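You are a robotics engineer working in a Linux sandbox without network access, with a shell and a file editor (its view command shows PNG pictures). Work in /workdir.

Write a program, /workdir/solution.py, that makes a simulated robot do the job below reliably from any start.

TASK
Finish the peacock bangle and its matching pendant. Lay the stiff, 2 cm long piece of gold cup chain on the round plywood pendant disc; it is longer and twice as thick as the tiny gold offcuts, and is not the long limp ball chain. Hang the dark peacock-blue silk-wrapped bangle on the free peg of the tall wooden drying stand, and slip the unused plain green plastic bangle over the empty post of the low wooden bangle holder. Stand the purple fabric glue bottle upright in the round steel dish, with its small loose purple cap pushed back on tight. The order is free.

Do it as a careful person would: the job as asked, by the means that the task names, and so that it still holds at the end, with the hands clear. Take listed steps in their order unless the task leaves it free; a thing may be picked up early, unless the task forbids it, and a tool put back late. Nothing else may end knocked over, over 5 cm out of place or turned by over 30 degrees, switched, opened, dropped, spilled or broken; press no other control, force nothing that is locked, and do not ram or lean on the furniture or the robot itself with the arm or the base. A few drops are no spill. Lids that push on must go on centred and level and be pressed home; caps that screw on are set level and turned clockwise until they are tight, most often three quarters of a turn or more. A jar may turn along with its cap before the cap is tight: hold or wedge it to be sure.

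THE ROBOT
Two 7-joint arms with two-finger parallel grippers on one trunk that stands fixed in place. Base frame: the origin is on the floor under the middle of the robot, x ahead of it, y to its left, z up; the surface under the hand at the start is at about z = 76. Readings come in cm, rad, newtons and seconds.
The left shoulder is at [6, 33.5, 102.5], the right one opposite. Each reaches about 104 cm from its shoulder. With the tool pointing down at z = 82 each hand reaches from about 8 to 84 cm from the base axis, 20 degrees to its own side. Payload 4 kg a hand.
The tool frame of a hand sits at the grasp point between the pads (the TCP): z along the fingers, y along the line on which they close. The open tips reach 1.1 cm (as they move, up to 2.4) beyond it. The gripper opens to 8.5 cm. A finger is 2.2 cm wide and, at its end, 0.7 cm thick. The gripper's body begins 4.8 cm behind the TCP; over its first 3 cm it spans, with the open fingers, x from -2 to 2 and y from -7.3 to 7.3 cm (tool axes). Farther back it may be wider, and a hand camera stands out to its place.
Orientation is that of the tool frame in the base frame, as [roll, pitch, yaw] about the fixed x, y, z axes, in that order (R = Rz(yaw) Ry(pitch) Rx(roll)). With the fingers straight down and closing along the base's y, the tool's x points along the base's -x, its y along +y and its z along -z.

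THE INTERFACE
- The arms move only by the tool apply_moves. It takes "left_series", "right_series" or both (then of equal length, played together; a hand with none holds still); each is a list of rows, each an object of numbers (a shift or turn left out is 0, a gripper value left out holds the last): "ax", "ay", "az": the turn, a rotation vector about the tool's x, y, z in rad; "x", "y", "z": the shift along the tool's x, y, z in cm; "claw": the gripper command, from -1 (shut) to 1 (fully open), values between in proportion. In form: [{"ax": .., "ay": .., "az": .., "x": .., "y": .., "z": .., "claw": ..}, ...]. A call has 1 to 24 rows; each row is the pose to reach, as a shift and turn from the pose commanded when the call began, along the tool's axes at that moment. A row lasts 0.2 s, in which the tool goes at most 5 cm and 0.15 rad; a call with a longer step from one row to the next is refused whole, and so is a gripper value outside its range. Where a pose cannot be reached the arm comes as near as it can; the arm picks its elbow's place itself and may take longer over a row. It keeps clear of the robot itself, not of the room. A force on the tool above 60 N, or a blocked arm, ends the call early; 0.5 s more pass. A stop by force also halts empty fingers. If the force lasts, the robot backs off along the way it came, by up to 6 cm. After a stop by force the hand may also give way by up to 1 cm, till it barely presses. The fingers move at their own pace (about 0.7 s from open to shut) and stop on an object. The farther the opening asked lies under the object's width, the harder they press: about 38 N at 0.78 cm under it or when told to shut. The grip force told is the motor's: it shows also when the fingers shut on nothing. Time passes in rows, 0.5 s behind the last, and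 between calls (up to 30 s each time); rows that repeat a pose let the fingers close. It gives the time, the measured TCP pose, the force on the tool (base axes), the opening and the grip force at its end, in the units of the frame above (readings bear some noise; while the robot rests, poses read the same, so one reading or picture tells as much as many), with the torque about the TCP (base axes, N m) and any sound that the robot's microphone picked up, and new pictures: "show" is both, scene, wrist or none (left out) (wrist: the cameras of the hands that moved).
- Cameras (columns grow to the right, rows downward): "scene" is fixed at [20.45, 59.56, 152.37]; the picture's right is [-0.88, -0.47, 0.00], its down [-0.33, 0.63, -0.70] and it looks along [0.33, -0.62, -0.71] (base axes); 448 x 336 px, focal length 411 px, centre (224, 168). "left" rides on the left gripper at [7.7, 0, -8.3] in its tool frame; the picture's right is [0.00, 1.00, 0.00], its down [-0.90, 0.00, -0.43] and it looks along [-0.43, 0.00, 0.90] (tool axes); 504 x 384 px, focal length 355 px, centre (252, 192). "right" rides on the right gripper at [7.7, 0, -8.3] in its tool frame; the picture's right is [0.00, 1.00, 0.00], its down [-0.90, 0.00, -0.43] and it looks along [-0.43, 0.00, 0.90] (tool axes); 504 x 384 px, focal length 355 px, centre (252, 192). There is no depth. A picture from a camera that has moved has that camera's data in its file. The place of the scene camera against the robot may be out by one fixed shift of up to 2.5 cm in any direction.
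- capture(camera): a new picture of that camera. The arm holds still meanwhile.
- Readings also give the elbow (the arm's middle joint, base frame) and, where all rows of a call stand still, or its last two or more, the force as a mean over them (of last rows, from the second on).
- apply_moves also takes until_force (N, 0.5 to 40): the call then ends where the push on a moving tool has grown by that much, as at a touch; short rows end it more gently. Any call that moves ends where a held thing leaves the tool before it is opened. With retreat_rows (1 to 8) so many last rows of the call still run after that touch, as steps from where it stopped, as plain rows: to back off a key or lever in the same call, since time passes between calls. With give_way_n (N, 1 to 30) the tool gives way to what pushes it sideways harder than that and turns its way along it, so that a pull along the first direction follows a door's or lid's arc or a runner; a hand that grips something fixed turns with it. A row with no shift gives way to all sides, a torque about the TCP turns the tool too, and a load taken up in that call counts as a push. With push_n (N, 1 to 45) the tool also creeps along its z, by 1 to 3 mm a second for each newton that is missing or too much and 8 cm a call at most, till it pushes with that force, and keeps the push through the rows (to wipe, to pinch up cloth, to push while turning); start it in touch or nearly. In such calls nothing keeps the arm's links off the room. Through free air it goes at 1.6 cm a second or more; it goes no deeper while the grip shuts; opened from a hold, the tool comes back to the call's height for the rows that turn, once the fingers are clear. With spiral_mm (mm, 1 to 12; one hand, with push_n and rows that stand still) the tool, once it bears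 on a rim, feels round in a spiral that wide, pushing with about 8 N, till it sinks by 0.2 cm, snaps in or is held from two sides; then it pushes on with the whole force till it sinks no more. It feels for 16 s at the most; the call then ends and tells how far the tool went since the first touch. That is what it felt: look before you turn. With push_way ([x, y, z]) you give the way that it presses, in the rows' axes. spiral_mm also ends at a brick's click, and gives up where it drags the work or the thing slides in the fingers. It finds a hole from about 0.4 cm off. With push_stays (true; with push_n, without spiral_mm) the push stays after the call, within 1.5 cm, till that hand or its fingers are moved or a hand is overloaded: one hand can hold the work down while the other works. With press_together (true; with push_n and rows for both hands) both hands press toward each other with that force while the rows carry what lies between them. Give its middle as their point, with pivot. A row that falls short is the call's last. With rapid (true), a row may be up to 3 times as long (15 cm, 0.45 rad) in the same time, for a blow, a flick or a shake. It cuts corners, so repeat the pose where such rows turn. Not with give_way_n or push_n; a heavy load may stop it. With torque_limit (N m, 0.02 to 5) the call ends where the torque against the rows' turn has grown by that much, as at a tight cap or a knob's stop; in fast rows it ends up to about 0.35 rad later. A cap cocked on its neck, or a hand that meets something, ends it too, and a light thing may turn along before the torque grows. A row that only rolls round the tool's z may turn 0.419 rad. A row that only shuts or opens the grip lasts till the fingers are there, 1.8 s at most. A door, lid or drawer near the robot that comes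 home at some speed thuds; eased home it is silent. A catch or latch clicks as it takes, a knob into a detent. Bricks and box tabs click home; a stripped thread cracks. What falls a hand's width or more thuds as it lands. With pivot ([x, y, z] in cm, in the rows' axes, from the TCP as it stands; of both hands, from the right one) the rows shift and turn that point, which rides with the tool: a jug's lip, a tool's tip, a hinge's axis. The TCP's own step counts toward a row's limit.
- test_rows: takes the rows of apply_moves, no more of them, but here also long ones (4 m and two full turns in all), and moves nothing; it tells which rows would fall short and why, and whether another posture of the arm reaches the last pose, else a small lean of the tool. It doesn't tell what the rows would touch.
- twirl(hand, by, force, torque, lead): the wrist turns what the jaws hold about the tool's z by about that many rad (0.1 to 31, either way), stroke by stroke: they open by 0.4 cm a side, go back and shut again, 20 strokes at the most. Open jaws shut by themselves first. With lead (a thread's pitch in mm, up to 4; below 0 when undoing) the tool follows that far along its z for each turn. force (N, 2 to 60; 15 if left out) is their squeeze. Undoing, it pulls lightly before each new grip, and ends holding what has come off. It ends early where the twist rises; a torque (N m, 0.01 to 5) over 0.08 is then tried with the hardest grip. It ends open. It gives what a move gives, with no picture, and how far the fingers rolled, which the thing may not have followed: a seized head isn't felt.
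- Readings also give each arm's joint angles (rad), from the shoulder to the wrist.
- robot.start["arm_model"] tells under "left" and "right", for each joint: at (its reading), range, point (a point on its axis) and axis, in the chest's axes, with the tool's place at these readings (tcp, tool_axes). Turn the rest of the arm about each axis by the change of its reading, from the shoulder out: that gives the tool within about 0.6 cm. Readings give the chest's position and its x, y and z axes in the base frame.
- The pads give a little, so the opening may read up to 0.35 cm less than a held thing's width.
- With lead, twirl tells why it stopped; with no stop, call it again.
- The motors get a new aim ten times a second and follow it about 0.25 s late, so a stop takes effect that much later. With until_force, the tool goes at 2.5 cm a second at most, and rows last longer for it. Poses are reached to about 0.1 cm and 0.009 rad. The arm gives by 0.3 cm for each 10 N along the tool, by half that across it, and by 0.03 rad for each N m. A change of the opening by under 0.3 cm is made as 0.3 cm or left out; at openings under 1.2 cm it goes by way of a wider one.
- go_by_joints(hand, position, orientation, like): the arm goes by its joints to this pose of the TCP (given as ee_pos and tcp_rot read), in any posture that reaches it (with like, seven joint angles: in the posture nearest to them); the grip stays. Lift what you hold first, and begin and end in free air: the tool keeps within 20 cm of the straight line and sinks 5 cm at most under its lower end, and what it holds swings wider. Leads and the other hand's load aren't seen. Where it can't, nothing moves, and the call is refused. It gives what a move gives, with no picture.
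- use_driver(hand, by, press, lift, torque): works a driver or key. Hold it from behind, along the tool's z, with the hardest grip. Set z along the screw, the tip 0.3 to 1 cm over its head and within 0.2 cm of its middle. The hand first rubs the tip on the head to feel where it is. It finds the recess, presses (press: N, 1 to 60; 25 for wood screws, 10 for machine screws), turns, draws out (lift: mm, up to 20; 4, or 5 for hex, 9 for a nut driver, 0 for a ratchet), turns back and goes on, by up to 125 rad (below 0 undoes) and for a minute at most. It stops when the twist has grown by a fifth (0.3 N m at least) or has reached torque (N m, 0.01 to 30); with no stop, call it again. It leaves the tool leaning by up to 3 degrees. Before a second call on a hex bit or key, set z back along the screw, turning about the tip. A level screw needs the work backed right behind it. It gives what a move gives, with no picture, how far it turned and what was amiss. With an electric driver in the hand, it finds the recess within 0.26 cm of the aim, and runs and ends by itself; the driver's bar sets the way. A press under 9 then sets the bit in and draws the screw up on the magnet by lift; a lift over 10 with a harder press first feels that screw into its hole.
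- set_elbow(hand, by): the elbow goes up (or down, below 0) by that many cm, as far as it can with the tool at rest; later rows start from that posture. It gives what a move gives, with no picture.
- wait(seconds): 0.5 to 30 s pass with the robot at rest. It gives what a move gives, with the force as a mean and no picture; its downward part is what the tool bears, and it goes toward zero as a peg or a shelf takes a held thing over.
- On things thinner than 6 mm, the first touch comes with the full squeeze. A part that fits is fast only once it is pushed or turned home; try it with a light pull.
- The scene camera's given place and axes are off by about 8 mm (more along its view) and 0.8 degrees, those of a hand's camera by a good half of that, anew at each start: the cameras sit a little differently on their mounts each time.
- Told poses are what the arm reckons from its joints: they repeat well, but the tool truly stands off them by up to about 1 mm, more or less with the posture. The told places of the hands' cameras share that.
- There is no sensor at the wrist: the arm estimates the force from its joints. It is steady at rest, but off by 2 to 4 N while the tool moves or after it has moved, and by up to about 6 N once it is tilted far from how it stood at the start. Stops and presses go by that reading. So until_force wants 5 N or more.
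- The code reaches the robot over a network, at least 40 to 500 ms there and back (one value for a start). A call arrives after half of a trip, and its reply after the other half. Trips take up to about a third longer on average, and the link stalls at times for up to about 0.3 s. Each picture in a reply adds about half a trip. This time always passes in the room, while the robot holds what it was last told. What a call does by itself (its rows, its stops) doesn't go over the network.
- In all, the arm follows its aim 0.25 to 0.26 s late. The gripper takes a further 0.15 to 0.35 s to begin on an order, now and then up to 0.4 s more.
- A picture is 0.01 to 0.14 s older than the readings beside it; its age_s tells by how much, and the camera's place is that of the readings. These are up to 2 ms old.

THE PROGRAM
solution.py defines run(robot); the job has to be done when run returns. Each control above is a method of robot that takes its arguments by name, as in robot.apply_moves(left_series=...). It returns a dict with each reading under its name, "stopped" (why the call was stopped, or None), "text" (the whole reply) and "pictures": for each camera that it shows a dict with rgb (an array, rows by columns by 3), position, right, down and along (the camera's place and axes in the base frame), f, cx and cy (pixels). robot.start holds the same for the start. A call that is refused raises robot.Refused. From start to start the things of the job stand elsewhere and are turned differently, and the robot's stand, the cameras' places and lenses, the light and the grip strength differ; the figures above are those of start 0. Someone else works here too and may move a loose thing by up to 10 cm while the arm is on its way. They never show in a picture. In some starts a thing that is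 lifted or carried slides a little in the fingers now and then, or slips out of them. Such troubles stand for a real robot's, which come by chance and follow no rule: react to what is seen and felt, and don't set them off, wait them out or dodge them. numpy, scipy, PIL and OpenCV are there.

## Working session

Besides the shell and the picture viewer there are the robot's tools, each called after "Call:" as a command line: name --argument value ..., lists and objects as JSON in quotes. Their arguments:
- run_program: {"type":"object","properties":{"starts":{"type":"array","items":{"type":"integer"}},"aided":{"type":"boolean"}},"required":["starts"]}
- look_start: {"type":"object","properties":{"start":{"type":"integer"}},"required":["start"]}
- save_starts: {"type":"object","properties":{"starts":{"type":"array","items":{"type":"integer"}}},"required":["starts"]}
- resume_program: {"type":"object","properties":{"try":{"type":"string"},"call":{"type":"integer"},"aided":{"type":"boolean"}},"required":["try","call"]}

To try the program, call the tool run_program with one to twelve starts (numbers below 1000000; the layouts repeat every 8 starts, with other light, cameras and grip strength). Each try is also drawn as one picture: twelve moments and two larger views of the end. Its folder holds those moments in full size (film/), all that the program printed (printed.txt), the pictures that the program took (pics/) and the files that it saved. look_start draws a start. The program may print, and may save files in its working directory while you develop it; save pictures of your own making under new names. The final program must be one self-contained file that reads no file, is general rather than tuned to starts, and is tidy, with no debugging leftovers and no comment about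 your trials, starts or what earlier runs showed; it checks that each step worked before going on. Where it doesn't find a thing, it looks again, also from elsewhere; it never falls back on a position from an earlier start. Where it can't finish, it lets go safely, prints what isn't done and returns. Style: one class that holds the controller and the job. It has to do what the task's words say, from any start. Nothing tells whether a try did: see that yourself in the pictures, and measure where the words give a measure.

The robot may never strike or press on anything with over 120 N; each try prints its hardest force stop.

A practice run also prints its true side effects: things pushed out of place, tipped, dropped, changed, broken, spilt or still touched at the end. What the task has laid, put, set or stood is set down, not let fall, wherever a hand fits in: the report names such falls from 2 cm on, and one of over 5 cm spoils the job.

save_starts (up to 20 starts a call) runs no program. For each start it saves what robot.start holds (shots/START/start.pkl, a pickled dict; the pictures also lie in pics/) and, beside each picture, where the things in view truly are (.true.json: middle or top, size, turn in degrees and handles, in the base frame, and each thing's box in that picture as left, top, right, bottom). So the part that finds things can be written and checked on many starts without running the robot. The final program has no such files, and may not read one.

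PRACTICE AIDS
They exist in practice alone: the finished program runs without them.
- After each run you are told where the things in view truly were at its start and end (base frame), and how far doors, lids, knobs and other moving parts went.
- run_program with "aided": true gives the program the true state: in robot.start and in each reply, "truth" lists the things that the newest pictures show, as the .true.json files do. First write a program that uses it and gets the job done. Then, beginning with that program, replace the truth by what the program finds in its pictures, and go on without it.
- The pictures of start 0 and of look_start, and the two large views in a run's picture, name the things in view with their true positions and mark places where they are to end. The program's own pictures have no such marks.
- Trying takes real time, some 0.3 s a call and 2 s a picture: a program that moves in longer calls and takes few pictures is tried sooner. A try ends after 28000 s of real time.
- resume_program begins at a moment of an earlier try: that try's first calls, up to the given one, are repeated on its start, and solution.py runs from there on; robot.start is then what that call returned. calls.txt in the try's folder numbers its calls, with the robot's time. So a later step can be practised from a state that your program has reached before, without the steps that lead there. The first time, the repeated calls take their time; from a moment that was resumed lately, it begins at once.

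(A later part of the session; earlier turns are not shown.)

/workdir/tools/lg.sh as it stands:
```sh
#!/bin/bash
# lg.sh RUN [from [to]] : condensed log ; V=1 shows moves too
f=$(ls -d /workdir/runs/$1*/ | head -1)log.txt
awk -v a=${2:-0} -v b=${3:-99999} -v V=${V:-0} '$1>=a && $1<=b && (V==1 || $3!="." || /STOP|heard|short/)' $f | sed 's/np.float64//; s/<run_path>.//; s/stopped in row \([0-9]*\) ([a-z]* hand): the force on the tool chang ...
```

Call:
run_program --starts '[62,63,64,65,66,67,68,69]'

```text
start 62: the program ran to its end; ended at 653 s after 336 calls; force stops 0; side effects: none; picture: runs/057_start62/film.png
truly, at the start (base frame, cm): gold cup chain middle [48.1, -6.2, 76.2], turned -139.0 degrees; plywood pendant disc middle [53.5, 7.3, 76.1], turned -8.0 degrees; peacock silk bangle middle [80.1, 9.2, 76.6], turned -90.0 degrees; drying peg top [55.0, -35.5, 92.7], turned -90.0 degrees; plastic bangle middle [78.5, -10.4, 76.6], turned -90.0 degrees; front bangle post top [52.4, 26.0, 77.4], turned -90.0 degrees; fabric glue bottle middle [73.2, -4.7, 77.9], turned 94.0 degrees; steel dish middle [92.3, -22.5, 77.6], turned -47.0 degrees; beaded silk bangle middle [53.2, -24.5, 89.7], turned -90.0 degrees; beaded silk bangle middle [55.6, -24.5, 89.7], turned -90.0 degrees; beaded silk bangle middle [58.0, -24.5, 89.7], turned -90.0 degrees; plastic bangle middle [61.5, 26.1, 82.9], turned -18.0 degrees; plastic bangle middle [61.7, 25.8, 81.7], turned -36.0 degrees; plastic bangle middle [61.6, 26.0, 80.5], turned -54.0 degrees; plastic bangle middle [61.4, 25.8, 79.3], turned -72.0 degrees; bangle holder middle [57.0, 26.0, 80.6], turned -90.0 degrees
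truly, at the end (base frame, cm): plywood pendant disc middle [53.5, 7.4, 76.1], turned -8.0 degrees; peacock silk bangle middle [54.4, -35.5, 89.7], turned -91.0 degrees; drying peg top [55.0, -35.5, 92.7], turned -90.0 degrees; plastic bangle middle [52.3, 26.0, 78.0], turned -35.0 degrees; front bangle post top [52.4, 26.0, 77.4], turned -90.0 degrees; fabric glue bottle middle [92.5, -22.7, 84.0], turned -150.0 degrees; steel dish middle [92.3, -22.5, 77.6], turned -47.0 degrees; beaded silk bangle middle [53.2, -24.5, 89.7], turned -90.0 degrees; beaded silk bangle middle [55.6, -24.5, 89.7], turned -90.0 degrees; beaded silk bangle middle [58.0, -24.5, 89.7], turned -90.0 degrees; drying stand middle [56.0, -30.0, 84.7], turned -90.0 degrees
truly, parts that move: tweezer leg turns from 0 (shut) to 5 (open) degrees: -0 at the start, -0 to -0 on the way, -0 at the end; glue gun trigger turns from 0 (shut) to 22 (open) degrees: -0 at the start, -0 to -0 on the way, -0 at the end
The job is done.

start 63: the program ran to its end; ended at 749 s after 404 calls; force stops 0; side effects: bead dish was pushed out of place; picture: runs/057_start63/film.png
truly, at the start (base frame, cm): gold cup chain middle [40.8, 18.7, 76.2], turned -19.0 degrees; plywood pendant disc middle [32.8, 7.4, 76.1], turned 166.0 degrees; peacock silk bangle middle [70.1, 14.2, 76.6], turned -90.0 degrees; drying peg top [45.0, -30.5, 92.7], turned -90.0 degrees; plastic bangle middle [68.6, -5.4, 76.6], turned -90.0 degrees; front bangle post top [42.4, 31.0, 77.4], turned -90.0 degrees; fabric glue bottle middle [63.2, 0.3, 77.9], turned 94.0 degrees; steel dish middle [85.5, -13.6, 77.6], turned -102.0 degrees; beaded silk bangle middle [43.2, -19.5, 89.7], turned -90.0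 degrees; beaded silk bangle middle [45.6, -19.5, 89.7], turned -90.0 degrees; beaded silk bangle middle [48.0, -19.5, 89.7], turned -90.0 degrees; plastic bangle middle [51.5, 31.1, 82.9], turned -18.0 degrees; plastic bangle middle [51.7, 30.9, 81.7], turned -36.0 degrees; plastic bangle middle [51.6, 31.1, 80.5], turned -54.0 degrees; plastic bangle middle [51.4, 30.8, 79.3], turned -72.0 degrees; plastic bangle middle [51.6, 31.0, 78.1], turned -90.0 degrees
truly, at the end (base frame, cm): gold cup chain middle [32.8, 7.4, 76.5], turned -45.0 degrees; plywood pendant disc middle [32.8, 7.4, 76.1], turned 166.0 degrees; peacock silk bangle middle [44.8, -30.5, 89.7], turned -88.0 degrees; drying peg top [45.0, -30.5, 92.7], turned -90.0 degrees; plastic bangle middle [42.2, 30.9, 78.0], turned -57.0 degrees; front bangle post top [42.4, 31.0, 77.4], turned -90.0 degrees; fabric glue bottle middle [91.4, -16.7, 84.0], turned -150.0 degrees; steel dish middle [91.3, -16.5, 77.6], turned -91.0 degrees; glue gun switch middle [68.0, -62.1, 79.1], slid to 0.0 (shut 0.0, open 0.8); silk strand middle [58.7, 45.1, 76.1]; glue gun trigger middle [70.0, -58.8, 77.6], turned to -0.0 degrees (shut 0.0, open 22.0); hot glue gun middle [68.9, -57.6, 77.6], turned -90.0 degrees; silicone mat middle [69.0, -59.0, 76.2], turned -90.0 degrees; plastic bangle middle [51.4, 31.1, 82.9], turned -18.0 degrees; kitchen scale middle [68.5, 72.5, 76.9], turned -90.0 degrees; glue stick middle [73.0, -65.0, 77.6], slid to 0.0 (shut 0.0, open 5.5)
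truly, parts that move: tweezer leg turns from 0 (shut) to 5 (open) degrees: -0 at the start, -0 to -0 on the way, -0 at the end; lamp shade turns from -35 (shut) to 35 (open) degrees: -0.3 at the start, -0.3 to -0.3 on the way, -0.3 at the end; red stone drawer slides from 0 (shut) to 105 (open) mm: 0 at the start, 0 to 0 on the way, 0 at the end; gold trim drawer slides from 0 (shut) to 105 (open) mm: 0 at the start, 0 to 0 on the way, 0 at the end; glue gun trigger turns from 0 (shut) to 22 (open) degrees: -0 at the start, -0 to -0 on the way, -0 at the end; glue gun switch slides from 0 (shut) to 8 (open) mm: 0 at the start, 0 to 0 on the way, 0 at the end; glue stick slides from 0 (shut) to 55 (open) mm: 0 at the start, 0 to 0 on the way, 0 at the end
glue cap: it slipped out of the fingers
green bangle: it is not where it was
The job is done.

start 64: the program ran to its end; ended at 735 s after 351 calls; force stops 0; side effects: none; picture: runs/057_start64/film.png
truly, at the start (base frame, cm): gold cup chain middle [38.6, -6.3, 76.2], turned -48.0 degrees; plywood pendant disc middle [38.7, 14.1, 76.1], turned 116.0 degrees; peacock silk bangle middle [75.1, 9.2, 76.6], turned -90.0 degrees; drying peg top [50.0, -35.5, 92.7], turned -90.0 degrees; plastic bangle middle [73.6, -10.4, 76.6], turned -90.0 degrees; front bangle post top [47.4, 26.0, 77.4], turned -90.0 degrees; fabric glue bottle middle [68.2, -4.7, 77.9], turned 94.0 degrees; steel dish middle [91.0, -20.3, 77.6], turned 58.0 degrees; beaded silk bangle middle [48.2, -24.5, 89.7], turned -90.0 degrees; beaded silk bangle middle [50.6, -24.5, 89.7], turned -90.0 degrees; beaded silk bangle middle [53.0, -24.5, 89.7], turned -90.0 degrees; plastic bangle middle [56.5, 26.1, 82.9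], turned -18.0 degrees; plastic bangle middle [56.7, 25.9, 81.7], turned -36.0 degrees; plastic bangle middle [56.6, 26.1, 80.5], turned -54.0 degrees; plastic bangle middle [56.4, 25.8, 79.3], turned -72.0 degrees; bangle holder middle [52.0, 26.0, 80.6], turned -90.0 degrees
truly, at the end (base frame, cm): gold cup chain middle [38.6, 14.1, 76.5], turned -30.0 degrees; plywood pendant disc middle [38.7, 14.2, 76.1], turned 116.0 degrees; peacock silk bangle middle [49.5, -35.5, 89.7], turned -90.0 degrees; drying peg top [50.0, -35.5, 92.7], turned -90.0 degrees; plastic bangle middle [47.3, 26.1, 78.0], turned -15.0 degrees; front bangle post top [47.4, 26.0, 77.4], turned -90.0 degrees; fabric glue bottle middle [91.0, -20.1, 84.0], turned -135.0 degrees; steel dish middle [91.0, -20.3, 77.6], turned 58.0 degrees; beaded silk bangle middle [50.6, -24.5, 89.7], turned -90.0 degrees; beaded silk bangle middle [48.2, -24.5, 89.7], turned -90.0 degrees; beaded silk bangle middle [53.0, -24.5, 89.7], turned -90.0 degrees; kitchen scale middle [73.5, 67.5, 76.9], turned -90.0 degrees; glue gun trigger middle [75.0, -63.8, 77.6], turned to -0.0 degrees (shut 0.0, open 22.0); silk strand middle [63.7, 39.9, 76.1]; silicone mat middle [74.0, -64.0, 76.2], turned -90.0 degrees; hot glue gun middle [73.9, -62.6, 77.6], turned -90.0 degrees
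truly, parts that move: glue gun trigger turns from 0 (shut) to 22 (open) degrees: -0 at the start, -0 to -0 on the way, -0 at the end; tweezer leg turns from 0 (shut) to 5 (open) degrees: -0 at the start, -0 to -0 on the way, -0 at the end; red stone drawer slides from 0 (shut) to 105 (open) mm: 0 at the start, 0 to 0 on the way, 0 at the end
The job is done.

start 65: the program ran to its end; ended at 752 s after 367 calls; force stops 0; side effects: none; picture: runs/057_start65/film.png
truly, at the start (base frame, cm): gold cup chain middle [68.7, 22.1, 76.2], turned 163.0 degrees; plywood pendant disc middle [45.3, 21.4, 76.1], turned -78.0 degrees; peacock silk bangle middle [75.1, 19.2, 76.6], turned -90.0 degrees; drying peg top [50.0, -25.5, 92.7], turned -90.0 degrees; plastic bangle middle [73.6, -0.4, 76.6], turned -90.0 degrees; front bangle post top [47.4, 36.0, 77.4], turned -90.0 degrees; fabric glue bottle middle [68.2, 5.3, 77.9], turned 94.0 degrees; steel dish middle [87.7, -12.9, 77.6], turned 57.0 degrees; beaded silk bangle middle [48.2, -14.5, 89.7], turned -90.0 degrees; beaded silk bangle middle [50.6, -14.5, 89.7], turned -90.0 degrees; beaded silk bangle middle [53.0, -14.5, 89.7], turned -90.0 degrees; drying stand middle [51.0, -20.0, 84.7], turned -90.0 degrees; glue cap middle [52.0, 6.0, 77.5], turned -90.0 degrees; tweezers middle [68.5, -14.4, 76.4], turned -2.0 degrees; tweezer leg middle [67.3, -14.9, 76.4], turned to -0.0 degrees (shut 0.0, open 5.0); plastic bangle middle [56.5, 36.1, 82.9], turned -18.0 degrees
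truly, at the end (base frame, cm): gold cup chain middle [45.3, 21.3, 76.5], turned 165.0 degrees; plywood pendant disc middle [45.3, 21.3, 76.1], turned -78.0 degrees; peacock silk bangle middle [49.5, -25.5, 89.7], turned 89.0 degrees; drying peg top [50.1, -25.6, 92.7], turned -90.0 degrees; plastic bangle middle [47.2, 35.9, 78.0], turned -15.0 degrees; front bangle post top [47.4, 36.0, 77.4], turned -90.0 degrees; fabric glue bottle middle [87.8, -13.1, 84.0], turned -135.0 degrees; steel dish middle [87.7, -12.9, 77.6], turned 57.0 degrees; plastic bangle middle [56.4, 36.0, 82.9], turned -18.0 degrees; plastic bangle middle [56.6, 35.8, 81.7], turned -36.0 degrees; silk strand middle [63.6, 50.1, 76.1]; plastic bangle middle [56.5, 36.0, 80.5], turned -54.0 degrees; glue gun switch middle [73.0, -57.1, 79.1], slid to 0.0 (shut 0.0, open 0.8); plastic bangle middle [56.4, 35.8, 79.3], turned -72.0 degrees; plastic bangle middle [56.5, 36.0, 78.1], turned -90.0 degrees; bangle holder middle [51.9, 36.0, 80.6], turned -90.0 degrees
truly, parts that move: tweezer leg turns from 0 (shut) to 5 (open) degrees: -0 at the start, -0 to -0 on the way, -0 at the end; red stone drawer slides from 0 (shut) to 105 (open) mm: 0 at the start, 0 to 0 on the way, 0 at the end; gold trim drawer slides from 0 (shut) to 105 (open) mm: 0 at the start, 0 to 0 on the way, 0 at the end; glue gun switch slides from 0 (shut) to 8 (open) mm: 0 at the start, 0 to 0 on the way, 0 at the end; glue gun trigger turns from 0 (shut) to 22 (open) degrees: -0 at the start, -0 to -0 on the way, -0 at the end
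peacock bangle: it slipped out of the fingers
The job is done.

start 66: the program ran to its end; ended at 2055 s after 942 calls; force stops 0; side effects: none; picture: runs/057_start66/film.png
truly, at the start (base frame, cm): gold cup chain middle [47.8, -2.8, 76.2], turned 99.0 degrees; plywood pendant disc middle [45.4, 12.5, 76.1], turned -112.0 degrees; peacock silk bangle middle [80.1, 14.2, 76.6], turned -90.0 degrees; drying peg top [55.0, -30.5, 92.7], turned -90.0 degrees; plastic bangle middle [78.5, -5.4, 76.6], turned -90.0 degrees; front bangle post top [52.4, 31.0, 77.4], turned -90.0 degrees; fabric glue bottle middle [73.2, 0.3, 77.9], turned 94.0 degrees; steel dish middle [96.0, -11.2, 77.6], turned 163.0 degrees; beaded silk bangle middle [53.2, -19.5, 89.7], turned -90.0 degrees; beaded silk bangle middle [55.6, -19.5, 89.7], turned -90.0 degrees; beaded silk bangle middle [58.0, -19.5, 89.7], turned -90.0 degrees; drying stand middle [56.0, -25.0, 84.7], turned -90.0 degrees; round stone middle [72.1, -28.0, 76.5], turned 35.0 degrees; oval stone middle [70.5, -34.3, 76.5], turned -83.0 degrees; tweezer leg middle [72.3, -20.0, 76.4], turned to -0.0 degrees (shut 0.0, open 5.0); tweezers middle [73.5, -19.4, 76.4], turned -2.0 degrees
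truly, at the end (base frame, cm): plywood pendant disc middle [45.4, 12.5, 76.1], turned -112.0 degrees; peacock silk bangle middle [50.8, -28.6, 78.2], turned -120.0 degrees; drying peg top [54.4, -29.7, 92.7], turned -93.0 degrees; plastic bangle middle [52.4, 30.8, 78.0], turned -19.0 degrees; front bangle post top [52.4, 30.8, 77.4], turned -90.0 degrees; fabric glue bottle middle [96.1, -11.4, 84.0], turned -90.0 degrees; steel dish middle [96.0, -11.2, 77.6], turned 163.0 degrees; plastic bangle middle [61.4, 30.9, 82.9], turned -18.0 degrees; silk strand middle [68.7, 45.0, 76.1]; plastic bangle middle [61.6, 30.7, 81.7], turned -36.0 degrees; plastic bangle middle [61.5, 30.9, 80.5], turned -54.0 degrees
truly, parts that move: tweezer leg turns from 0 (shut) to 5 (open) degrees: -0 at the start, -0 to -0 on the way, -0 at the end; glue gun switch slides from 0 (shut) to 8 (open) mm: 0 at the start, 0 to 0 on the way, 0 at the end
peacock bangle: it slipped out of the fingers
peacock bangle: the right hand has no free way
peacock bangle: the right hand has no free way
peacock bangle: the right hand has no free way
peacock bangle: the right hand has no free way
peacock bangle: the right hand has no free way
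peacock bangle: the right hand has no free way
peacock bangle: the right hand has no free way
peacock bangle: the right hand has no free way
letting go: the right hand has no free way
letting go: the right hand has no free way
peacock bangle: it is not where it was
peacock bangle: it is not where it was
peacock bangle: the peacock bangle is not to be found
peacock bangle: the peacock bangle is not to be found
peacock bangle: the peacock bangle is not to be found
peacock bangle: the peacock bangle is not to be found
peacock bangle: the peacock bangle is not to be found
peacock bangle: the peacock bangle is not to be found
peacock bangle: the peacock bangle is not to be found
peacock bangle: it is not where it was
peacock bangle: it is not where it was
peacock bangle: the peacock bangle is not to be found
peacock bangle: the peacock bangle is not to be found
peacock bangle: the peacock bangle is not to be found
peacock bangle: the peacock bangle is not to be found
peacock bangle: the peacock bangle is not to be found
peacock bangle: the peacock bangle is not to be found
peacock bangle: the peacock bangle is not to be found
Not done: peacock bangle

start 67: the program ran to its end; ended at 742 s after 394 calls; force stops 0; side effects: bead dish was pushed out of place; picture: runs/057_start67/film.png
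truly, at the start (base frame, cm): gold cup chain middle [36.8, 11.5, 76.2], turned 170.0 degrees; plywood pendant disc middle [47.7, 13.9, 76.1], turned 153.0 degrees; peacock silk bangle middle [75.1, 14.2, 76.6], turned -90.0 degrees; drying peg top [50.0, -30.5, 92.7], turned -90.0 degrees; plastic bangle middle [73.6, -5.4, 76.6], turned -90.0 degrees; front bangle post top [47.4, 31.0, 77.4], turned -90.0 degrees; fabric glue bottle middle [68.2, 0.3, 77.9], turned 94.0 degrees; steel dish middle [91.4, -18.2, 77.6], turned 161.0 degrees; beaded silk bangle middle [48.2, -19.5, 89.7], turned -90.0 degrees; beaded silk bangle middle [50.6, -19.5, 89.7], turned -90.0 degrees; beaded silk bangle middle [53.0, -19.5, 89.7], turned -90.0 degrees; drying stand middle [51.0, -25.0, 84.7], turned -90.0 degrees; plastic bangle middle [56.5, 31.1, 82.9], turned -18.0 degrees; glue cap middle [52.0, 1.0, 77.5], turned -90.0 degrees; plastic bangle middle [56.7, 30.9, 81.7], turned -36.0 degrees; plastic bangle middle [56.6, 31.1, 80.5], turned -54.0 degrees
truly, at the end (base frame, cm): gold cup chain middle [47.7, 13.9, 76.5], turned 150.0 degrees; plywood pendant disc middle [47.7, 13.8, 76.1], turned 152.0 degrees; peacock silk bangle middle [49.6, -30.5, 89.7], turned -90.0 degrees; drying peg top [50.0, -30.5, 92.7], turned -90.0 degrees; plastic bangle middle [47.1, 30.8, 78.0], turned -67.0 degrees; front bangle post top [47.4, 31.0, 77.4], turned -90.0 degrees; fabric glue bottle middle [97.7, -19.1, 84.0], turned -165.0 degrees; steel dish middle [97.8, -19.2, 77.6], turned 159.0 degrees; glue gun switch middle [73.0, -62.1, 79.1], slid to 0.0 (shut 0.0, open 0.8); silk strand middle [63.6, 45.1, 76.1]; plastic bangle middle [56.5, 31.1, 82.9], turned -18.0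 degrees; plastic bangle middle [56.7, 30.8, 81.7], turned -36.0 degrees; glue gun trigger middle [75.0, -58.8, 77.6], turned to -0.0 degrees (shut 0.0, open 22.0); hot glue gun middle [73.9, -57.6, 77.6], turned -90.0 degrees; silicone mat middle [74.0, -59.0, 76.2], turned -90.0 degrees; plastic bangle middle [56.6, 31.0, 80.5], turned -54.0 degrees
truly, parts that move: tweezer leg turns from 0 (shut) to 5 (open) degrees: -0 at the start, -0 to -0 on the way, -0 at the end; red stone drawer slides from 0 (shut) to 105 (open) mm: 0 at the start, 0 to 0 on the way, 0 at the end; gold trim drawer slides from 0 (shut) to 105 (open) mm: 0 at the start, 0 to 0 on the way, 0 at the end; glue gun trigger turns from 0 (shut) to 22 (open) degrees: -0 at the start, -0 to -0 on the way, -0 at the end; glue gun switch slides from 0 (shut) to 8 (open) mm: 0 at the start, 0 to 0 on the way, 0 at the end
green bangle: it is not where it was
The job is done.

start 68: the program ran to its end; ended at 823 s after 420 calls; force stops 0; side effects: none; picture: runs/057_start68/film.png
truly, at the start (base frame, cm): gold cup chain middle [66.4, 5.7, 76.2], turned 51.0 degrees; plywood pendant disc middle [42.3, 8.9, 76.1], turned -38.0 degrees; peacock silk bangle middle [70.1, 14.2, 76.6], turned -90.0 degrees; drying peg top [45.0, -30.5, 92.7], turned -90.0 degrees; plastic bangle middle [68.5, -5.4, 76.6], turned -90.0 degrees; front bangle post top [42.4, 31.0, 77.4], turned -90.0 degrees; fabric glue bottle middle [63.2, 0.3, 77.9], turned 94.0 degrees; steel dish middle [81.4, -12.5, 77.6], turned -84.0 degrees; beaded silk bangle middle [48.0, -19.5, 89.7], turned -90.0 degrees; beaded silk bangle middle [45.6, -19.5, 89.7], turned -90.0 degrees; beaded silk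 bangle middle [43.2, -19.5, 89.7], turned -90.0 degrees; drying stand middle [46.0, -25.0, 84.7], turned -90.0 degrees; plastic bangle middle [51.5, 31.1, 82.9], turned -18.0 degrees; plastic bangle middle [51.7, 30.8, 81.7], turned -36.0 degrees; plastic bangle middle [51.6, 31.0, 80.5], turned -54.0 degrees; plastic bangle middle [51.4, 30.8, 79.3], turned -72.0 degrees
truly, at the end (base frame, cm): gold cup chain middle [42.2, 9.0, 76.5], turned -15.0 degrees; plywood pendant disc middle [42.3, 9.1, 76.1], turned -38.0 degrees; peacock silk bangle middle [44.6, -30.4, 89.7], turned -87.0 degrees; drying peg top [45.0, -30.5, 92.7], turned -90.0 degrees; plastic bangle middle [42.3, 30.9, 78.0], turned -57.0 degrees; front bangle post top [42.4, 31.0, 77.4], turned -90.0 degrees; fabric glue bottle middle [81.4, -12.3, 84.0], turned -135.0 degrees; steel dish middle [81.4, -12.5, 77.6], turned -84.0 degrees; glue gun switch middle [68.0, -62.1, 79.1], slid to 0.0 (shut 0.0, open 0.8); silk strand middle [58.7, 45.0, 76.1]; glue gun trigger middle [70.0, -58.8, 77.6], turned to -0.0 degrees (shut 0.0, open 22.0); hot glue gun middle [68.9, -57.6, 77.6], turned -90.0 degrees; silicone mat middle [69.0, -59.0, 76.2], turned -90.0 degrees; plastic bangle middle [51.5, 31.0, 82.9], turned -18.0 degrees; kitchen scale middle [68.5, 72.5, 76.9], turned -90.0 degrees; glue stick middle [73.0, -65.0, 77.6], slid to 0.0 (shut 0.0, open 5.5)
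truly, parts that move: glue gun trigger turns from 0 (shut) to 22 (open) degrees: -0 at the start, -0 to -0 on the way, -0 at the end; tweezer leg turns from 0 (shut) to 5 (open) degrees: -0 at the start, -0 to -0 on the way, -0 at the end; red stone drawer slides from 0 (shut) to 105 (open) mm: 0 at the start, 0 to 0 on the way, 0 at the end; gold trim drawer slides from 0 (shut) to 105 (open) mm: 0 at the start, 0 to 0 on the way, 0 at the end; glue gun switch slides from 0 (shut) to 8 (open) mm: 0 at the start, 0 to 0 on the way, 0 at the end; glue stick slides from 0 (shut) to 55 (open) mm: 0 at the start, 0 to 0 on the way, 0 at the end
green bangle: a thread hangs on it
green bangle: a thread hangs on it
green bangle: a thread hangs on it
The job is done.

start 69: the program ran to its end; ended at 696 s after 399 calls; force stops 0; side effects: none; picture: runs/057_start69/film.png
truly, at the start (base frame, cm): plywood pendant disc middle [50.1, 22.2, 76.1], turned -3.0 degrees; peacock silk bangle middle [80.1, 19.2, 76.6], turned -90.0 degrees; drying peg top [55.0, -25.5, 92.7], turned -90.0 degrees; plastic bangle middle [78.5, -0.4, 76.6], turned -90.0 degrees; front bangle post top [52.4, 36.0, 77.4], turned -90.0 degrees; fabric glue bottle middle [73.2, 5.3, 77.9], turned 94.0 degrees; steel dish middle [93.2, -8.5, 77.6], turned -83.0 degrees; beaded silk bangle middle [53.2, -14.5, 89.7], turned -90.0 degrees; beaded silk bangle middle [55.6, -14.5, 89.7], turned -90.0 degrees; beaded silk bangle middle [58.0, -14.5, 89.7], turned -90.0 degrees; drying stand middle [56.0, -20.0, 84.7], turned -90.0 degrees; glue cap middle [57.0, 6.0, 77.5], turned -90.0 degrees; tweezers middle [73.5, -14.4, 76.4], turned -2.0 degrees; tweezer leg middle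 [72.3, -15.0, 76.4], turned to -0.0 degrees (shut 0.0, open 5.0); stone tray middle [73.5, -27.5, 76.7], turned -90.0 degrees
truly, at the end (base frame, cm): gold cup chain middle [50.1, 22.2, 76.5], turned 0.0 degrees; plywood pendant disc middle [50.1, 22.3, 76.1], turned -3.0 degrees; peacock silk bangle middle [54.5, -25.5, 89.7], turned -90.0 degrees; drying peg top [55.0, -25.5, 92.7], turned -90.0 degrees; plastic bangle middle [52.1, 35.8, 78.0], turned -17.0 degrees; front bangle post top [52.3, 36.0, 77.4], turned -90.0 degrees; fabric glue bottle middle [92.8, -8.5, 84.0], turned -90.0 degrees; steel dish middle [93.2, -8.5, 77.6], turned -83.0 degrees; plastic bangle middle [61.4, 36.1, 82.8], turned -18.0 degrees; plastic bangle middle [61.6, 35.8, 81.6], turned -36.0 degrees; plastic bangle middle [61.5, 36.1, 80.4], turned -54.0 degrees; silk strand middle [68.7, 50.1, 76.1]; plastic bangle middle [61.4, 35.8, 79.2], turned -72.0 degrees; bangle holder middle [56.9, 36.0, 80.5], turned -90.0 degrees; plastic bangle middle [61.5, 36.0, 78.0], turned -90.0 degrees; glue gun switch middle [78.0, -57.1, 79.1], slid to 0.0 (shut 0.0, open 0.8)
truly, parts that move: tweezer leg turns from 0 (shut) to 5 (open) degrees: -0 at the start, -0 to -0 on the way, -0 at the end; kitchen scale tare button slides from 0 (shut) to 2 (open) mm: -0 at the start, -0 to -0 on the way, -0 at the end; red stone drawer slides from 0 (shut) to 105 (open) mm: 0 at the start, 0 to 0 on the way, 0 at the end; glue gun switch slides from 0 (shut) to 8 (open) mm: 0 at the start, 0 to 0 on the way, 0 at the end
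glue bottle: it has slid in the fingers
cup chain: it slipped out of the fingers
cup chain: it is not where it was
The job is done.
```

```bash
cd /workdir; grep -n "== put bottle" runs/057_start6[37]/log.txt; V=1 W=130 tools/lg.sh 057_start67 | awk '/== put bottle/{p=1} p' | grep -v "FIT \(stand\|holder\|disc\|peacock\|chain\)" | head -64 | sed 's/ F \[.*q \[/ q[/; s/ d \[0. 0. 0.\] 0deg//'
```

```text
runs/057_start63/log.txt:205:215   378 == put bottle
runs/057_start67/log.txt:168:185   334 == put bottle
185 334 == put bottle
187 334 FIT bottle [62.15 2.02 86.35] ax [0. -0. 1.] m0.42 v0.79 c0.05
188 341 . r 5 [64.42 1.15 87.08] hd28 t57 w3.85 g27.3 q[0.6 0.8 0.1 2. 0. -0.6 -0.1] e133 
189 341 FIT bottle [65.56 1.77 86.32] ax [0. 0. 1.] m0.41 v0.78 c0.04
190 343 . r 5 [68.93 -0.07 87.09] hd27 t56 w3.85 g26.4 q[0.6 0.8 0.1 1.8 0.1 -0.5 -0.1] e132 
191 343 FIT bottle [70.08 0.52 86.32] ax [0.01 -0. 1.] m0.41 v0.80 c0.06
192 345 . r 5 [72.42 -2.78 87.21] hd25 t56 w3.85 g26.8 q[0.5 0.8 0.1 1.8 0.1 -0.4 -0.2] e131 
193 345 FIT bottle [73.59 -2.23 86.44] ax [0.01 0. 1.] m0.42 v0.79 c0.11
194 347 . r 5 [74.83 -6.96 87.58] hd23 t56 w3.85 g27.1 q[0.4 0.8 0.1 1.7 0.2 -0.4 -0.2] e131 
195 347 FIT bottle [76.01 -6.45 86.81] ax [0.01 0. 1.] m0.41 v0.80 c0.07
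196 350 . r 5 [76.89 -11.72 87.67] hd21 t56 w3.85 g26.7 q[0.3 0.8 0. 1.7 0.3 -0.4 -0.2] e131 
197 350 FIT bottle [78.09 -11.25 86.9] ax [0.01 0. 1.] m0.37 v0.83 c0.07
198 352 . r 5 [79.72 -15.44 88.1] hd19 t56 w3.85 g26.8 q[0.2 0.8 -0. 1.7 0.3 -0.4 -0.2] e130 
199 352 FIT bottle [80.94 -15.01 87.34] ax [0. 0. 1.] m0.40 v0.83 c0.02
200 354 . r 5 [83.47 -17.68 89.11] hd17 t56 w3.85 g26.8 q[0.1 0.9 -0.1 1.5 0.4 -0.3 -0.2] e129 
201 354 FIT bottle [84.7 -17.3 88.34] ax [0.01 0.01 1.] m0.46 v0.81 c0.00
202 356 . r 5 [88.32 -18.4 89.16] hd16 t57 w3.85 g26.8 q[0. 1. -0.1 1.3 0.4 -0.1 -0.3] e127 
203 356 FIT bottle [89.57 -18.04 88.4] ax [0. -0. 1.] m0.46 v0.81 c0.09
204 357 . r 3 [90.04 -18.49 89.14] hd15 t57 w3.85 g26.9 q[0.1 1. -0.1 1.3 0.4 -0.1 -0.3] e126 
205 357 FIT bottle [91.29 -18.16 88.38] ax [-0. 0. 1.] m0.44 v0.81 c0.09
206 359 . l 1 [50.01 60. 112.05] hd30 t20 w8.50 g0.0 q[-0.6 0.2 -0. 1.4 0. 1.1 0.] e143 
208 365 . l 21 [72.26 26.34 112.08] hd-68 t57 w8.50 g0.1 q[-0.5 0.8 -0.5 1. -0.6 1.3 1.] e132 
209 368 . l 13 [84.39 7.79 112.] hd-75 t90 w8.47 g0.2 q[-0.2 1.3 -0.8 0.5 -0.8 1.2 1.7] e114 
210 371 set_elbow l 0 [84.38 7.87 112.16] hd-75 t90 w8.50 g0.1 q[-0.1 1.2 -0.1 0.5 -1.5 1.3 1.7] e117 
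211 373 . l 8 [84.28 7.68 91.58] hd-75 t90 w8.47 g0.0 q[-0.1 1.5 -0.1 0.5 -1.5 1.4 2.] e104 
213 373 FIT bottle slid [91.16 -18.22 86.52] ax [-0. 0. 1.] d [-1.62 0. 0.9] 0deg m0.86 v0.75 c0.31
213 373 FIT bottle turned [91.21 -18.22 86.34] ax [-0.01 0. 1.] d [-1.74 0.02 1.03] 0deg m0.87 v0.76 c0.32
213 373 FIT bottle slid [91.19 -18.22 86.1] ax [-0. 0. 1.] d [-0.33 0.01 0.26] 0deg m0.91 v0.78 c0.30
213 373 FIT bottle turned [91.2 -18.22 86.02] ax [-0. 0. 1.] d [-0.4 0.01 0.31] 0deg m0.91 v0.78 c0.32
213 373 FIT dish [94.38 -19.87 78.09] ax [0. 0. 1.] d [3.1 -1.7 0.] 0deg m0.43 v0.29 c0.13
215 379 . l 21 [67.68 33.06 112.08] hd-63 t45 w8.47 g0.0 q[-0.2 0.6 0.3 1.1 -1. 1.5 1.] e137 
216 384 . l 18 [49.95 59.9 112.05] hd30 t20 w8.47 g0.0 q[0. 0.3 0.8 1.4 -0.3 1.2 0.3] e143 
218 384 FIT bottle [91.19 -18.21 86.09] ax [-0. 0. 1.] m0.78 v0.71 c0.09
219 389 . r 5 [90.45 -18.6 91.62] hd11 t56 w3.85 g26.7 q[0.1 1. -0.1 1.2 0.4 -0. -0.3] e127 
220 389 FIT bottle [91.58 -18.39 88.58] ax [0.01 0.01 1.] m0.76 v0.88 c0.08
221 391 . r 5 [91.42 -18.99 91.46] hd1 t55 w3.85 g26.5 q[0.3 1. 0.3 1.2 0.2 0.1 -0.5] e126 
222 391 FIT bottle [92.51 -18.98 88.4] ax [0.03 0. 1.] m0.75 v0.88 c0.07
223 393 . r 5 [92.56 -19.3 91.55] hd-8 t55 w3.85 g26.5 q[0.5 1.1 0.5 1.1 0.1 0.2 -0.7] e122 
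224 393 FIT bottle [93.67 -19.48 88.5] ax [0.02 -0. 1.] m0.76 v0.85 c0.01
225 395 . r 4 [93.22 -19.62 91.59] hd-15 t57 w3.85 g26.7 q[0.6 1.1 0.7 1. 0.1 0.3 -0.8] e120 
226 395 FIT bottle [94.37 -19.94 88.57] ax [0. 0. 1.] m0.73 v0.85 c0.00
227 396 . l 1 [49.95 59.9 112.04] hd30 t20 w8.47 g0.0 q[0. 0.3 0.8 1.4 -0.3 1.2 0.3] e143 
229 402 . l 21 [75.1 14.36 112.06] hd-55 t64 w8.50 g0.0 q[0. 0.6 0.1 1.3 -1.4 1. 1.4] e137 
230 405 . l 10 [85. -3.85 112.02] hd-60 t90 w8.47 g0.1 q[0.1 1. -0.1 1. -1.8 0.9 2.1] e125 
231 407 . l 9 [85.12 -3.93 88.9] hd-60 t90 w8.50 g0.0 q[0.1 1.4 -0.1 0.9 -2. 1. 2.5] e110 
233 407 FIT bottle slid [94.37 -19.89 88.48] ax [-0. -0. 1.] d [-0.12 -0.01 0.07] 0deg m0.91 v0.70 c0.10
233 407 FIT bottle turned [94.37 -19.9 88.59] ax [-0.02 0.01 1.] d [-0.02 0. 0.02] 1deg m0.91 v0.70 c0.10
233 407 FIT dish [97.49 -19.64 78.09] ax [0. 0. 1.] d [3.1 0.23 0.] 0deg m0.85 v0.39 c0.03
235 414 . l 21 [67.51 28.05 112.03] hd-48 t46 w8.47 g0.1 q[-0. 0.4 0.3 1.4 -1. 1.2 0.9] e141 
236 418 . l 16 [49.91 59.93 112.11] hd30 t20 w8.47 g0.2 q[0. 0.3 0.8 1.4 -0.3 1.2 0.2] e143 
238 418 FIT bottle [94.37 -19.88 88.48] ax [-0. -0. 1.] m0.78 v0.85 c0.00
239 422 . r 5 [96.3 -19.28 91.68] hd-15 t57 w3.85 g26.9 q[0.5 1.2 0.7 0.8 0. 0.4 -0.8] e117 
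240 422 FIT bottle [97.45 -19.59 88.52] ax [-0. 0. 1.] m0.68 v0.86 c0.00
241 423 . l 1 [49.91 59.92 112.11] hd30 t20 w8.47 g0.0 q[0. 0.3 0.8 1.4 -0.3 1.2 0.2] e143 
243 429 . l 21 [79.78 10.27 115.02] hd-55 t58 w8.47 g0.0 q[0.1 0.7 0.2 0.9 -1.1 1.1 1.] e134 
244 431 . l 8 [88.32 -4.4 114.97] hd-60 t75 w8.47 g0.1 q[0.2 1.1 0. 0.5 -1.2 0.9 1.3] e123 
245 434 . l 9 [88.73 -4.6 93.54] hd-60 t75 w8.47 g0.0 q[0.1 1.3 -0.2 0.7 -1.5 0.8 1.9] e114 
247 434 FIT bottle slid [97.35 -19.61 87.81] ax [-0. 0. 1.] d [-0.64 0. 0.3] 0deg m0.87 v0.70 c0.04
247 434 FIT bottle turned [97.38 -19.62 87.74] ax [-0.01 0. 1.] d [-0.67 0.01 0.36] 0deg m0.88 v0.70 c0.03
247 434 FIT bottle slid [97.39 -19.62 87.68] ax [-0. 0. 1.] d [-0.08 0. 0.11] 0deg m0.88 v0.71 c0.04
247 434 FIT bottle turned [97.42 -19.62 87.66] ax [-0.01 0. 1.] d [-0.08 -0. 0.14] 0deg m0.88 v0.71 c0.03
247 434 FIT dish [97.58 -19.05 78.09] ax [0. 0. 1.] d [0.09 0.59 0.] 0deg m0.98 v0.48 c0.01
248 436 . r 3 [96.53 -18.78 92.5] hd-15 t57 w3.85 g26.7 q[0.5 1.2 0.6 0.7 0. 0.5 -0.8] e117 
250 436 FIT bottle slid [97.61 -19.08 88.5] ax [-0. -0. 1.] d [-0.01 0. 0.] 0deg m0.87 v0.71 c0.03
```

```bash
cd /workdir && for r in runs/057_start*; do echo -n "${r: -2}: "; awk '/== pick bottle/{printf " |"} /SETBACK/&&/bottle/{printf " S"} /FIT bottle slid/{printf " (%s)", $0~/d \[/?gensub(/.* d \[([^\]]*)\].*/,"\\1",1):""} /FIT bottle  /&&/d \[0. 0. 0.\] 0deg/{for(i=1;i<=NF;i++)if($i~/^m-?[0-9]/)printf " %s",substr($i,3)}' $r/log.txt | sed 's/  */ /g'; echo; done | cut -c1-330; V=1 W=130 tools/lg.sh 057_start67 178 187 | sed 's/ F \[.*q \[/ q[/';  V=1 W=130 tools/lg.sh 057_start63 208 219 | sed 's/ F \[.*q \[/ q[/'
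```

```text
62:  .95 | .89 .90 .88 .77 .78 .80 .91 .90 .90 .88 .86 .94 | .80 .80 .82 .77 .77 .81 .78 .78 (-0.23 -0. 0.03) (-0.06 0.01 0.03)
63:  .94 | .90 .88 .90 .76 .80 .82 .87 .89 .90 .81 .80 .94 | .27 .26 .27 .31 .28 .25 .32 .35 .32 (-1.92 0.01 0.78) (-0.38 0. 0.27) .61 .68 .70 (-0.1 0.01 0.01) (-0.06 -0. 0.1 ) ( 0.02 -0. -0.05)
64:  .93 | .88 .89 .88 .76 .75 .83 .89 .86 .86 .74 .81 .94 | .79 .80 .77 .78 .83 .86 .73 .78 .79 .82 .80 .81 (-0.03 -0.02 0.13) ( 0.01 -0.03 -0.04)
65:  .93 | .83 .83 .81 .79 .79 .82 .92 .92 .90 .91 .87 .96 | .81 .82 .83 .83 .82 .84 .84 .84 .83 (-0.07 0. 0.23) (-0.01 0.02 0.02)
66:  .94 | .89 .88 .90 .83 .83 .79 .76 .87 .87 .87 .85 .95 | .74 .77 .73 .78 .76 .79 .78 .76 .75 .80 .81 .81 (-0.07 0.01 0. ) ( 0.06 0.02 -0.02)
67:  .95 | .87 .88 .87 .77 .77 .86 .89 .86 .90 .75 .81 .95 | .42 .41 .41 .42 .41 .37 .40 .46 .46 .44 (-1.62 0. 0.9 ) (-0.33 0.01 0.26) .78 .76 .75 .76 .73 (-0.12 -0.01 0.07) .78 .68 (-0.64 0. 0.3 ) (-0.08 0. 0.11) (-0.01 0. 0. ) (-0.01 0. 0.08)
68:  .93 | .84 .84 .86 .77 .81 .83 .85 .86 .89 .77 .76 .94 | .84 .84 .84 .80 .78 .79 .80 .80 (-0.33 -0. 0.33) (-0.02 -0.01 -0.03)
69:  .95 | .88 .90 .90 .83 .81 .82 .80 .80 .84 .80 .79 .96 | .71 .74 .41 (-1.91 -0.01 1.33) (-0.39 0. 0.47) S .74 .79 .81 .82 .71 .71 .72 .74 .66 (-0.38 0. 0.09) (0.09 0.01 0.14)
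178 324 . r 9 [54.52 -2.64 88.96] hd30 t57 w6.05 g0.0 q[0.7 0.6 0.1 2.3 0. -0.8 -0.1] e137 
179 324 FIT bottle [62.12 1.95 83.34] ax [0. 0. 1.] d [-0.14 -0.04 0.] 0deg m0.95 v0.95 c0.04
180 326 . r 4 [57.33 -0.74 86.83] hd30 t57 w6.05 g0.0 q[0.7 0.7 0.1 2.2 0. -0.8 -0.1] e134 
181 329 . r 12 {'until_force': 10} [60.98 1.24 84.13] hd30 t57 w6.05 g0.1 q[0.7 0.8 0.1 2.1 0. -0.7 -0.1] e131 
182 329 FIT bottle [62.15 2. 83.34] ax [0. 0. 1.] d [0.03 0.05 0.] 0deg m0.83 v0.96 c0.04
183 330 . r 3 [61.03 1.36 84.09] hd30 t57 w6.05 g0.0 q[0.7 0.8 0.1 2.1 0. -0.7 -0.1] e131 
184 332 . r 1 [61.03 1.36 84.1] hd30 t57 w3.85 g26.9 q[0.7 0.8 0.1 2.1 0. -0.7 -0.1] e131 
184 332 == lift 
185 334 . r 5 [61.03 1.37 87.11] hd30 t57 w3.85 g27.4 q[0.7 0.7 0.1 2.1 0. -0.6 -0.1] e134 
185 334 == put bottle
187 334 FIT bottle [62.15 2.02 86.35] ax [0. -0. 1.] d [0. 0. 0.] 0deg m0.42 v0.79 c0.05
208 369 . r 9 [50.45 -2.51 88.98] hd30 t57 w6.03 g0.0 q[0.2 0.7 -0.7 2.4 2.7 1. -2.6] e134 
209 369 FIT bottle [58.09 1.97 83.34] ax [0. 0. 1.] d [-0.11 -0.01 0.] 0deg m0.95 v0.96 c0.04
210 371 . r 4 [53.34 -0.8 86.84] hd30 t57 w6.03 g0.1 q[0.2 0.8 -0.6 2.3 2.7 1. -2.6] e132 
211 374 . r 12 {'until_force': 10} [56.96 1.34 84.12] hd30 t57 w6.03 g0.0 q[0.2 0.9 -0.6 2.2 2.7 0.9 -2.6] e128 
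212 374 FIT bottle [58.14 2.01 83.34] ax [0. 0. 1.] d [0.05 0.04 0.] 0deg m0.81 v0.93 c0.04
213 375 . r 3 [56.96 1.33 84.14] hd30 t57 w6.03 g0.1 q[0.2 0.9 -0.6 2.2 2.7 0.9 -2.6] e128 
214 377 . r 1 [56.98 1.29 84.14] hd30 t57 w3.83 g32.5 q[0.2 0.9 -0.6 2.2 2.8 0.9 -2.5] e128 
214 377 == lift 
215 378 . r 5 [57.01 1.38 87.12] hd30 t57 w3.83 g32.4 q[0.2 0.8 -0.6 2.2 2.7 0.9 -2.5] e131 
215 378 == put bottle
216 380 set_elbow r 0 [57. 1.38 87.12] hd30 t57 w3.83 g32.9 q[0.5 0.7 -0.2 2.2 2.9 0.8 -2.9] e134 
218 380 FIT bottle [58.18 2.07 86.32] ax [0. 0. 1.] d [0. 0. 0.] 0deg m0.27 v0.72 c0.07
219 388 . r 5 [59.48 -0.06 87.13] hd29 t57 w3.83 g32.4 q[0.3 0.8 -0.4 2.1 2.8 0.8 -2.7] e133 
```

```bash
cd /workdir; ls; wc -l src/*.py; ls runs | tail -20
```

```text
__pycache__
build.sh
exp
pics
runs
shots
solution.py
src
start0
tools
view
  389 src/1_head.py
   91 src/2_core.py
  351 src/3_vision.py
  220 src/4_plan.py
  196 src/5_move.py
  412 src/6_job.py
   90 src/dev.py
   20 src/resume.py
 1769 total
052_start54
052_start55
052_start56
052_start57
052_start58
052_start59
052_start60
052_start61
053_start61
054_start60
055_start59
056_start59
057_start62
057_start63
057_start64
057_start65
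057_start66
057_start67
057_start68
057_start69
```

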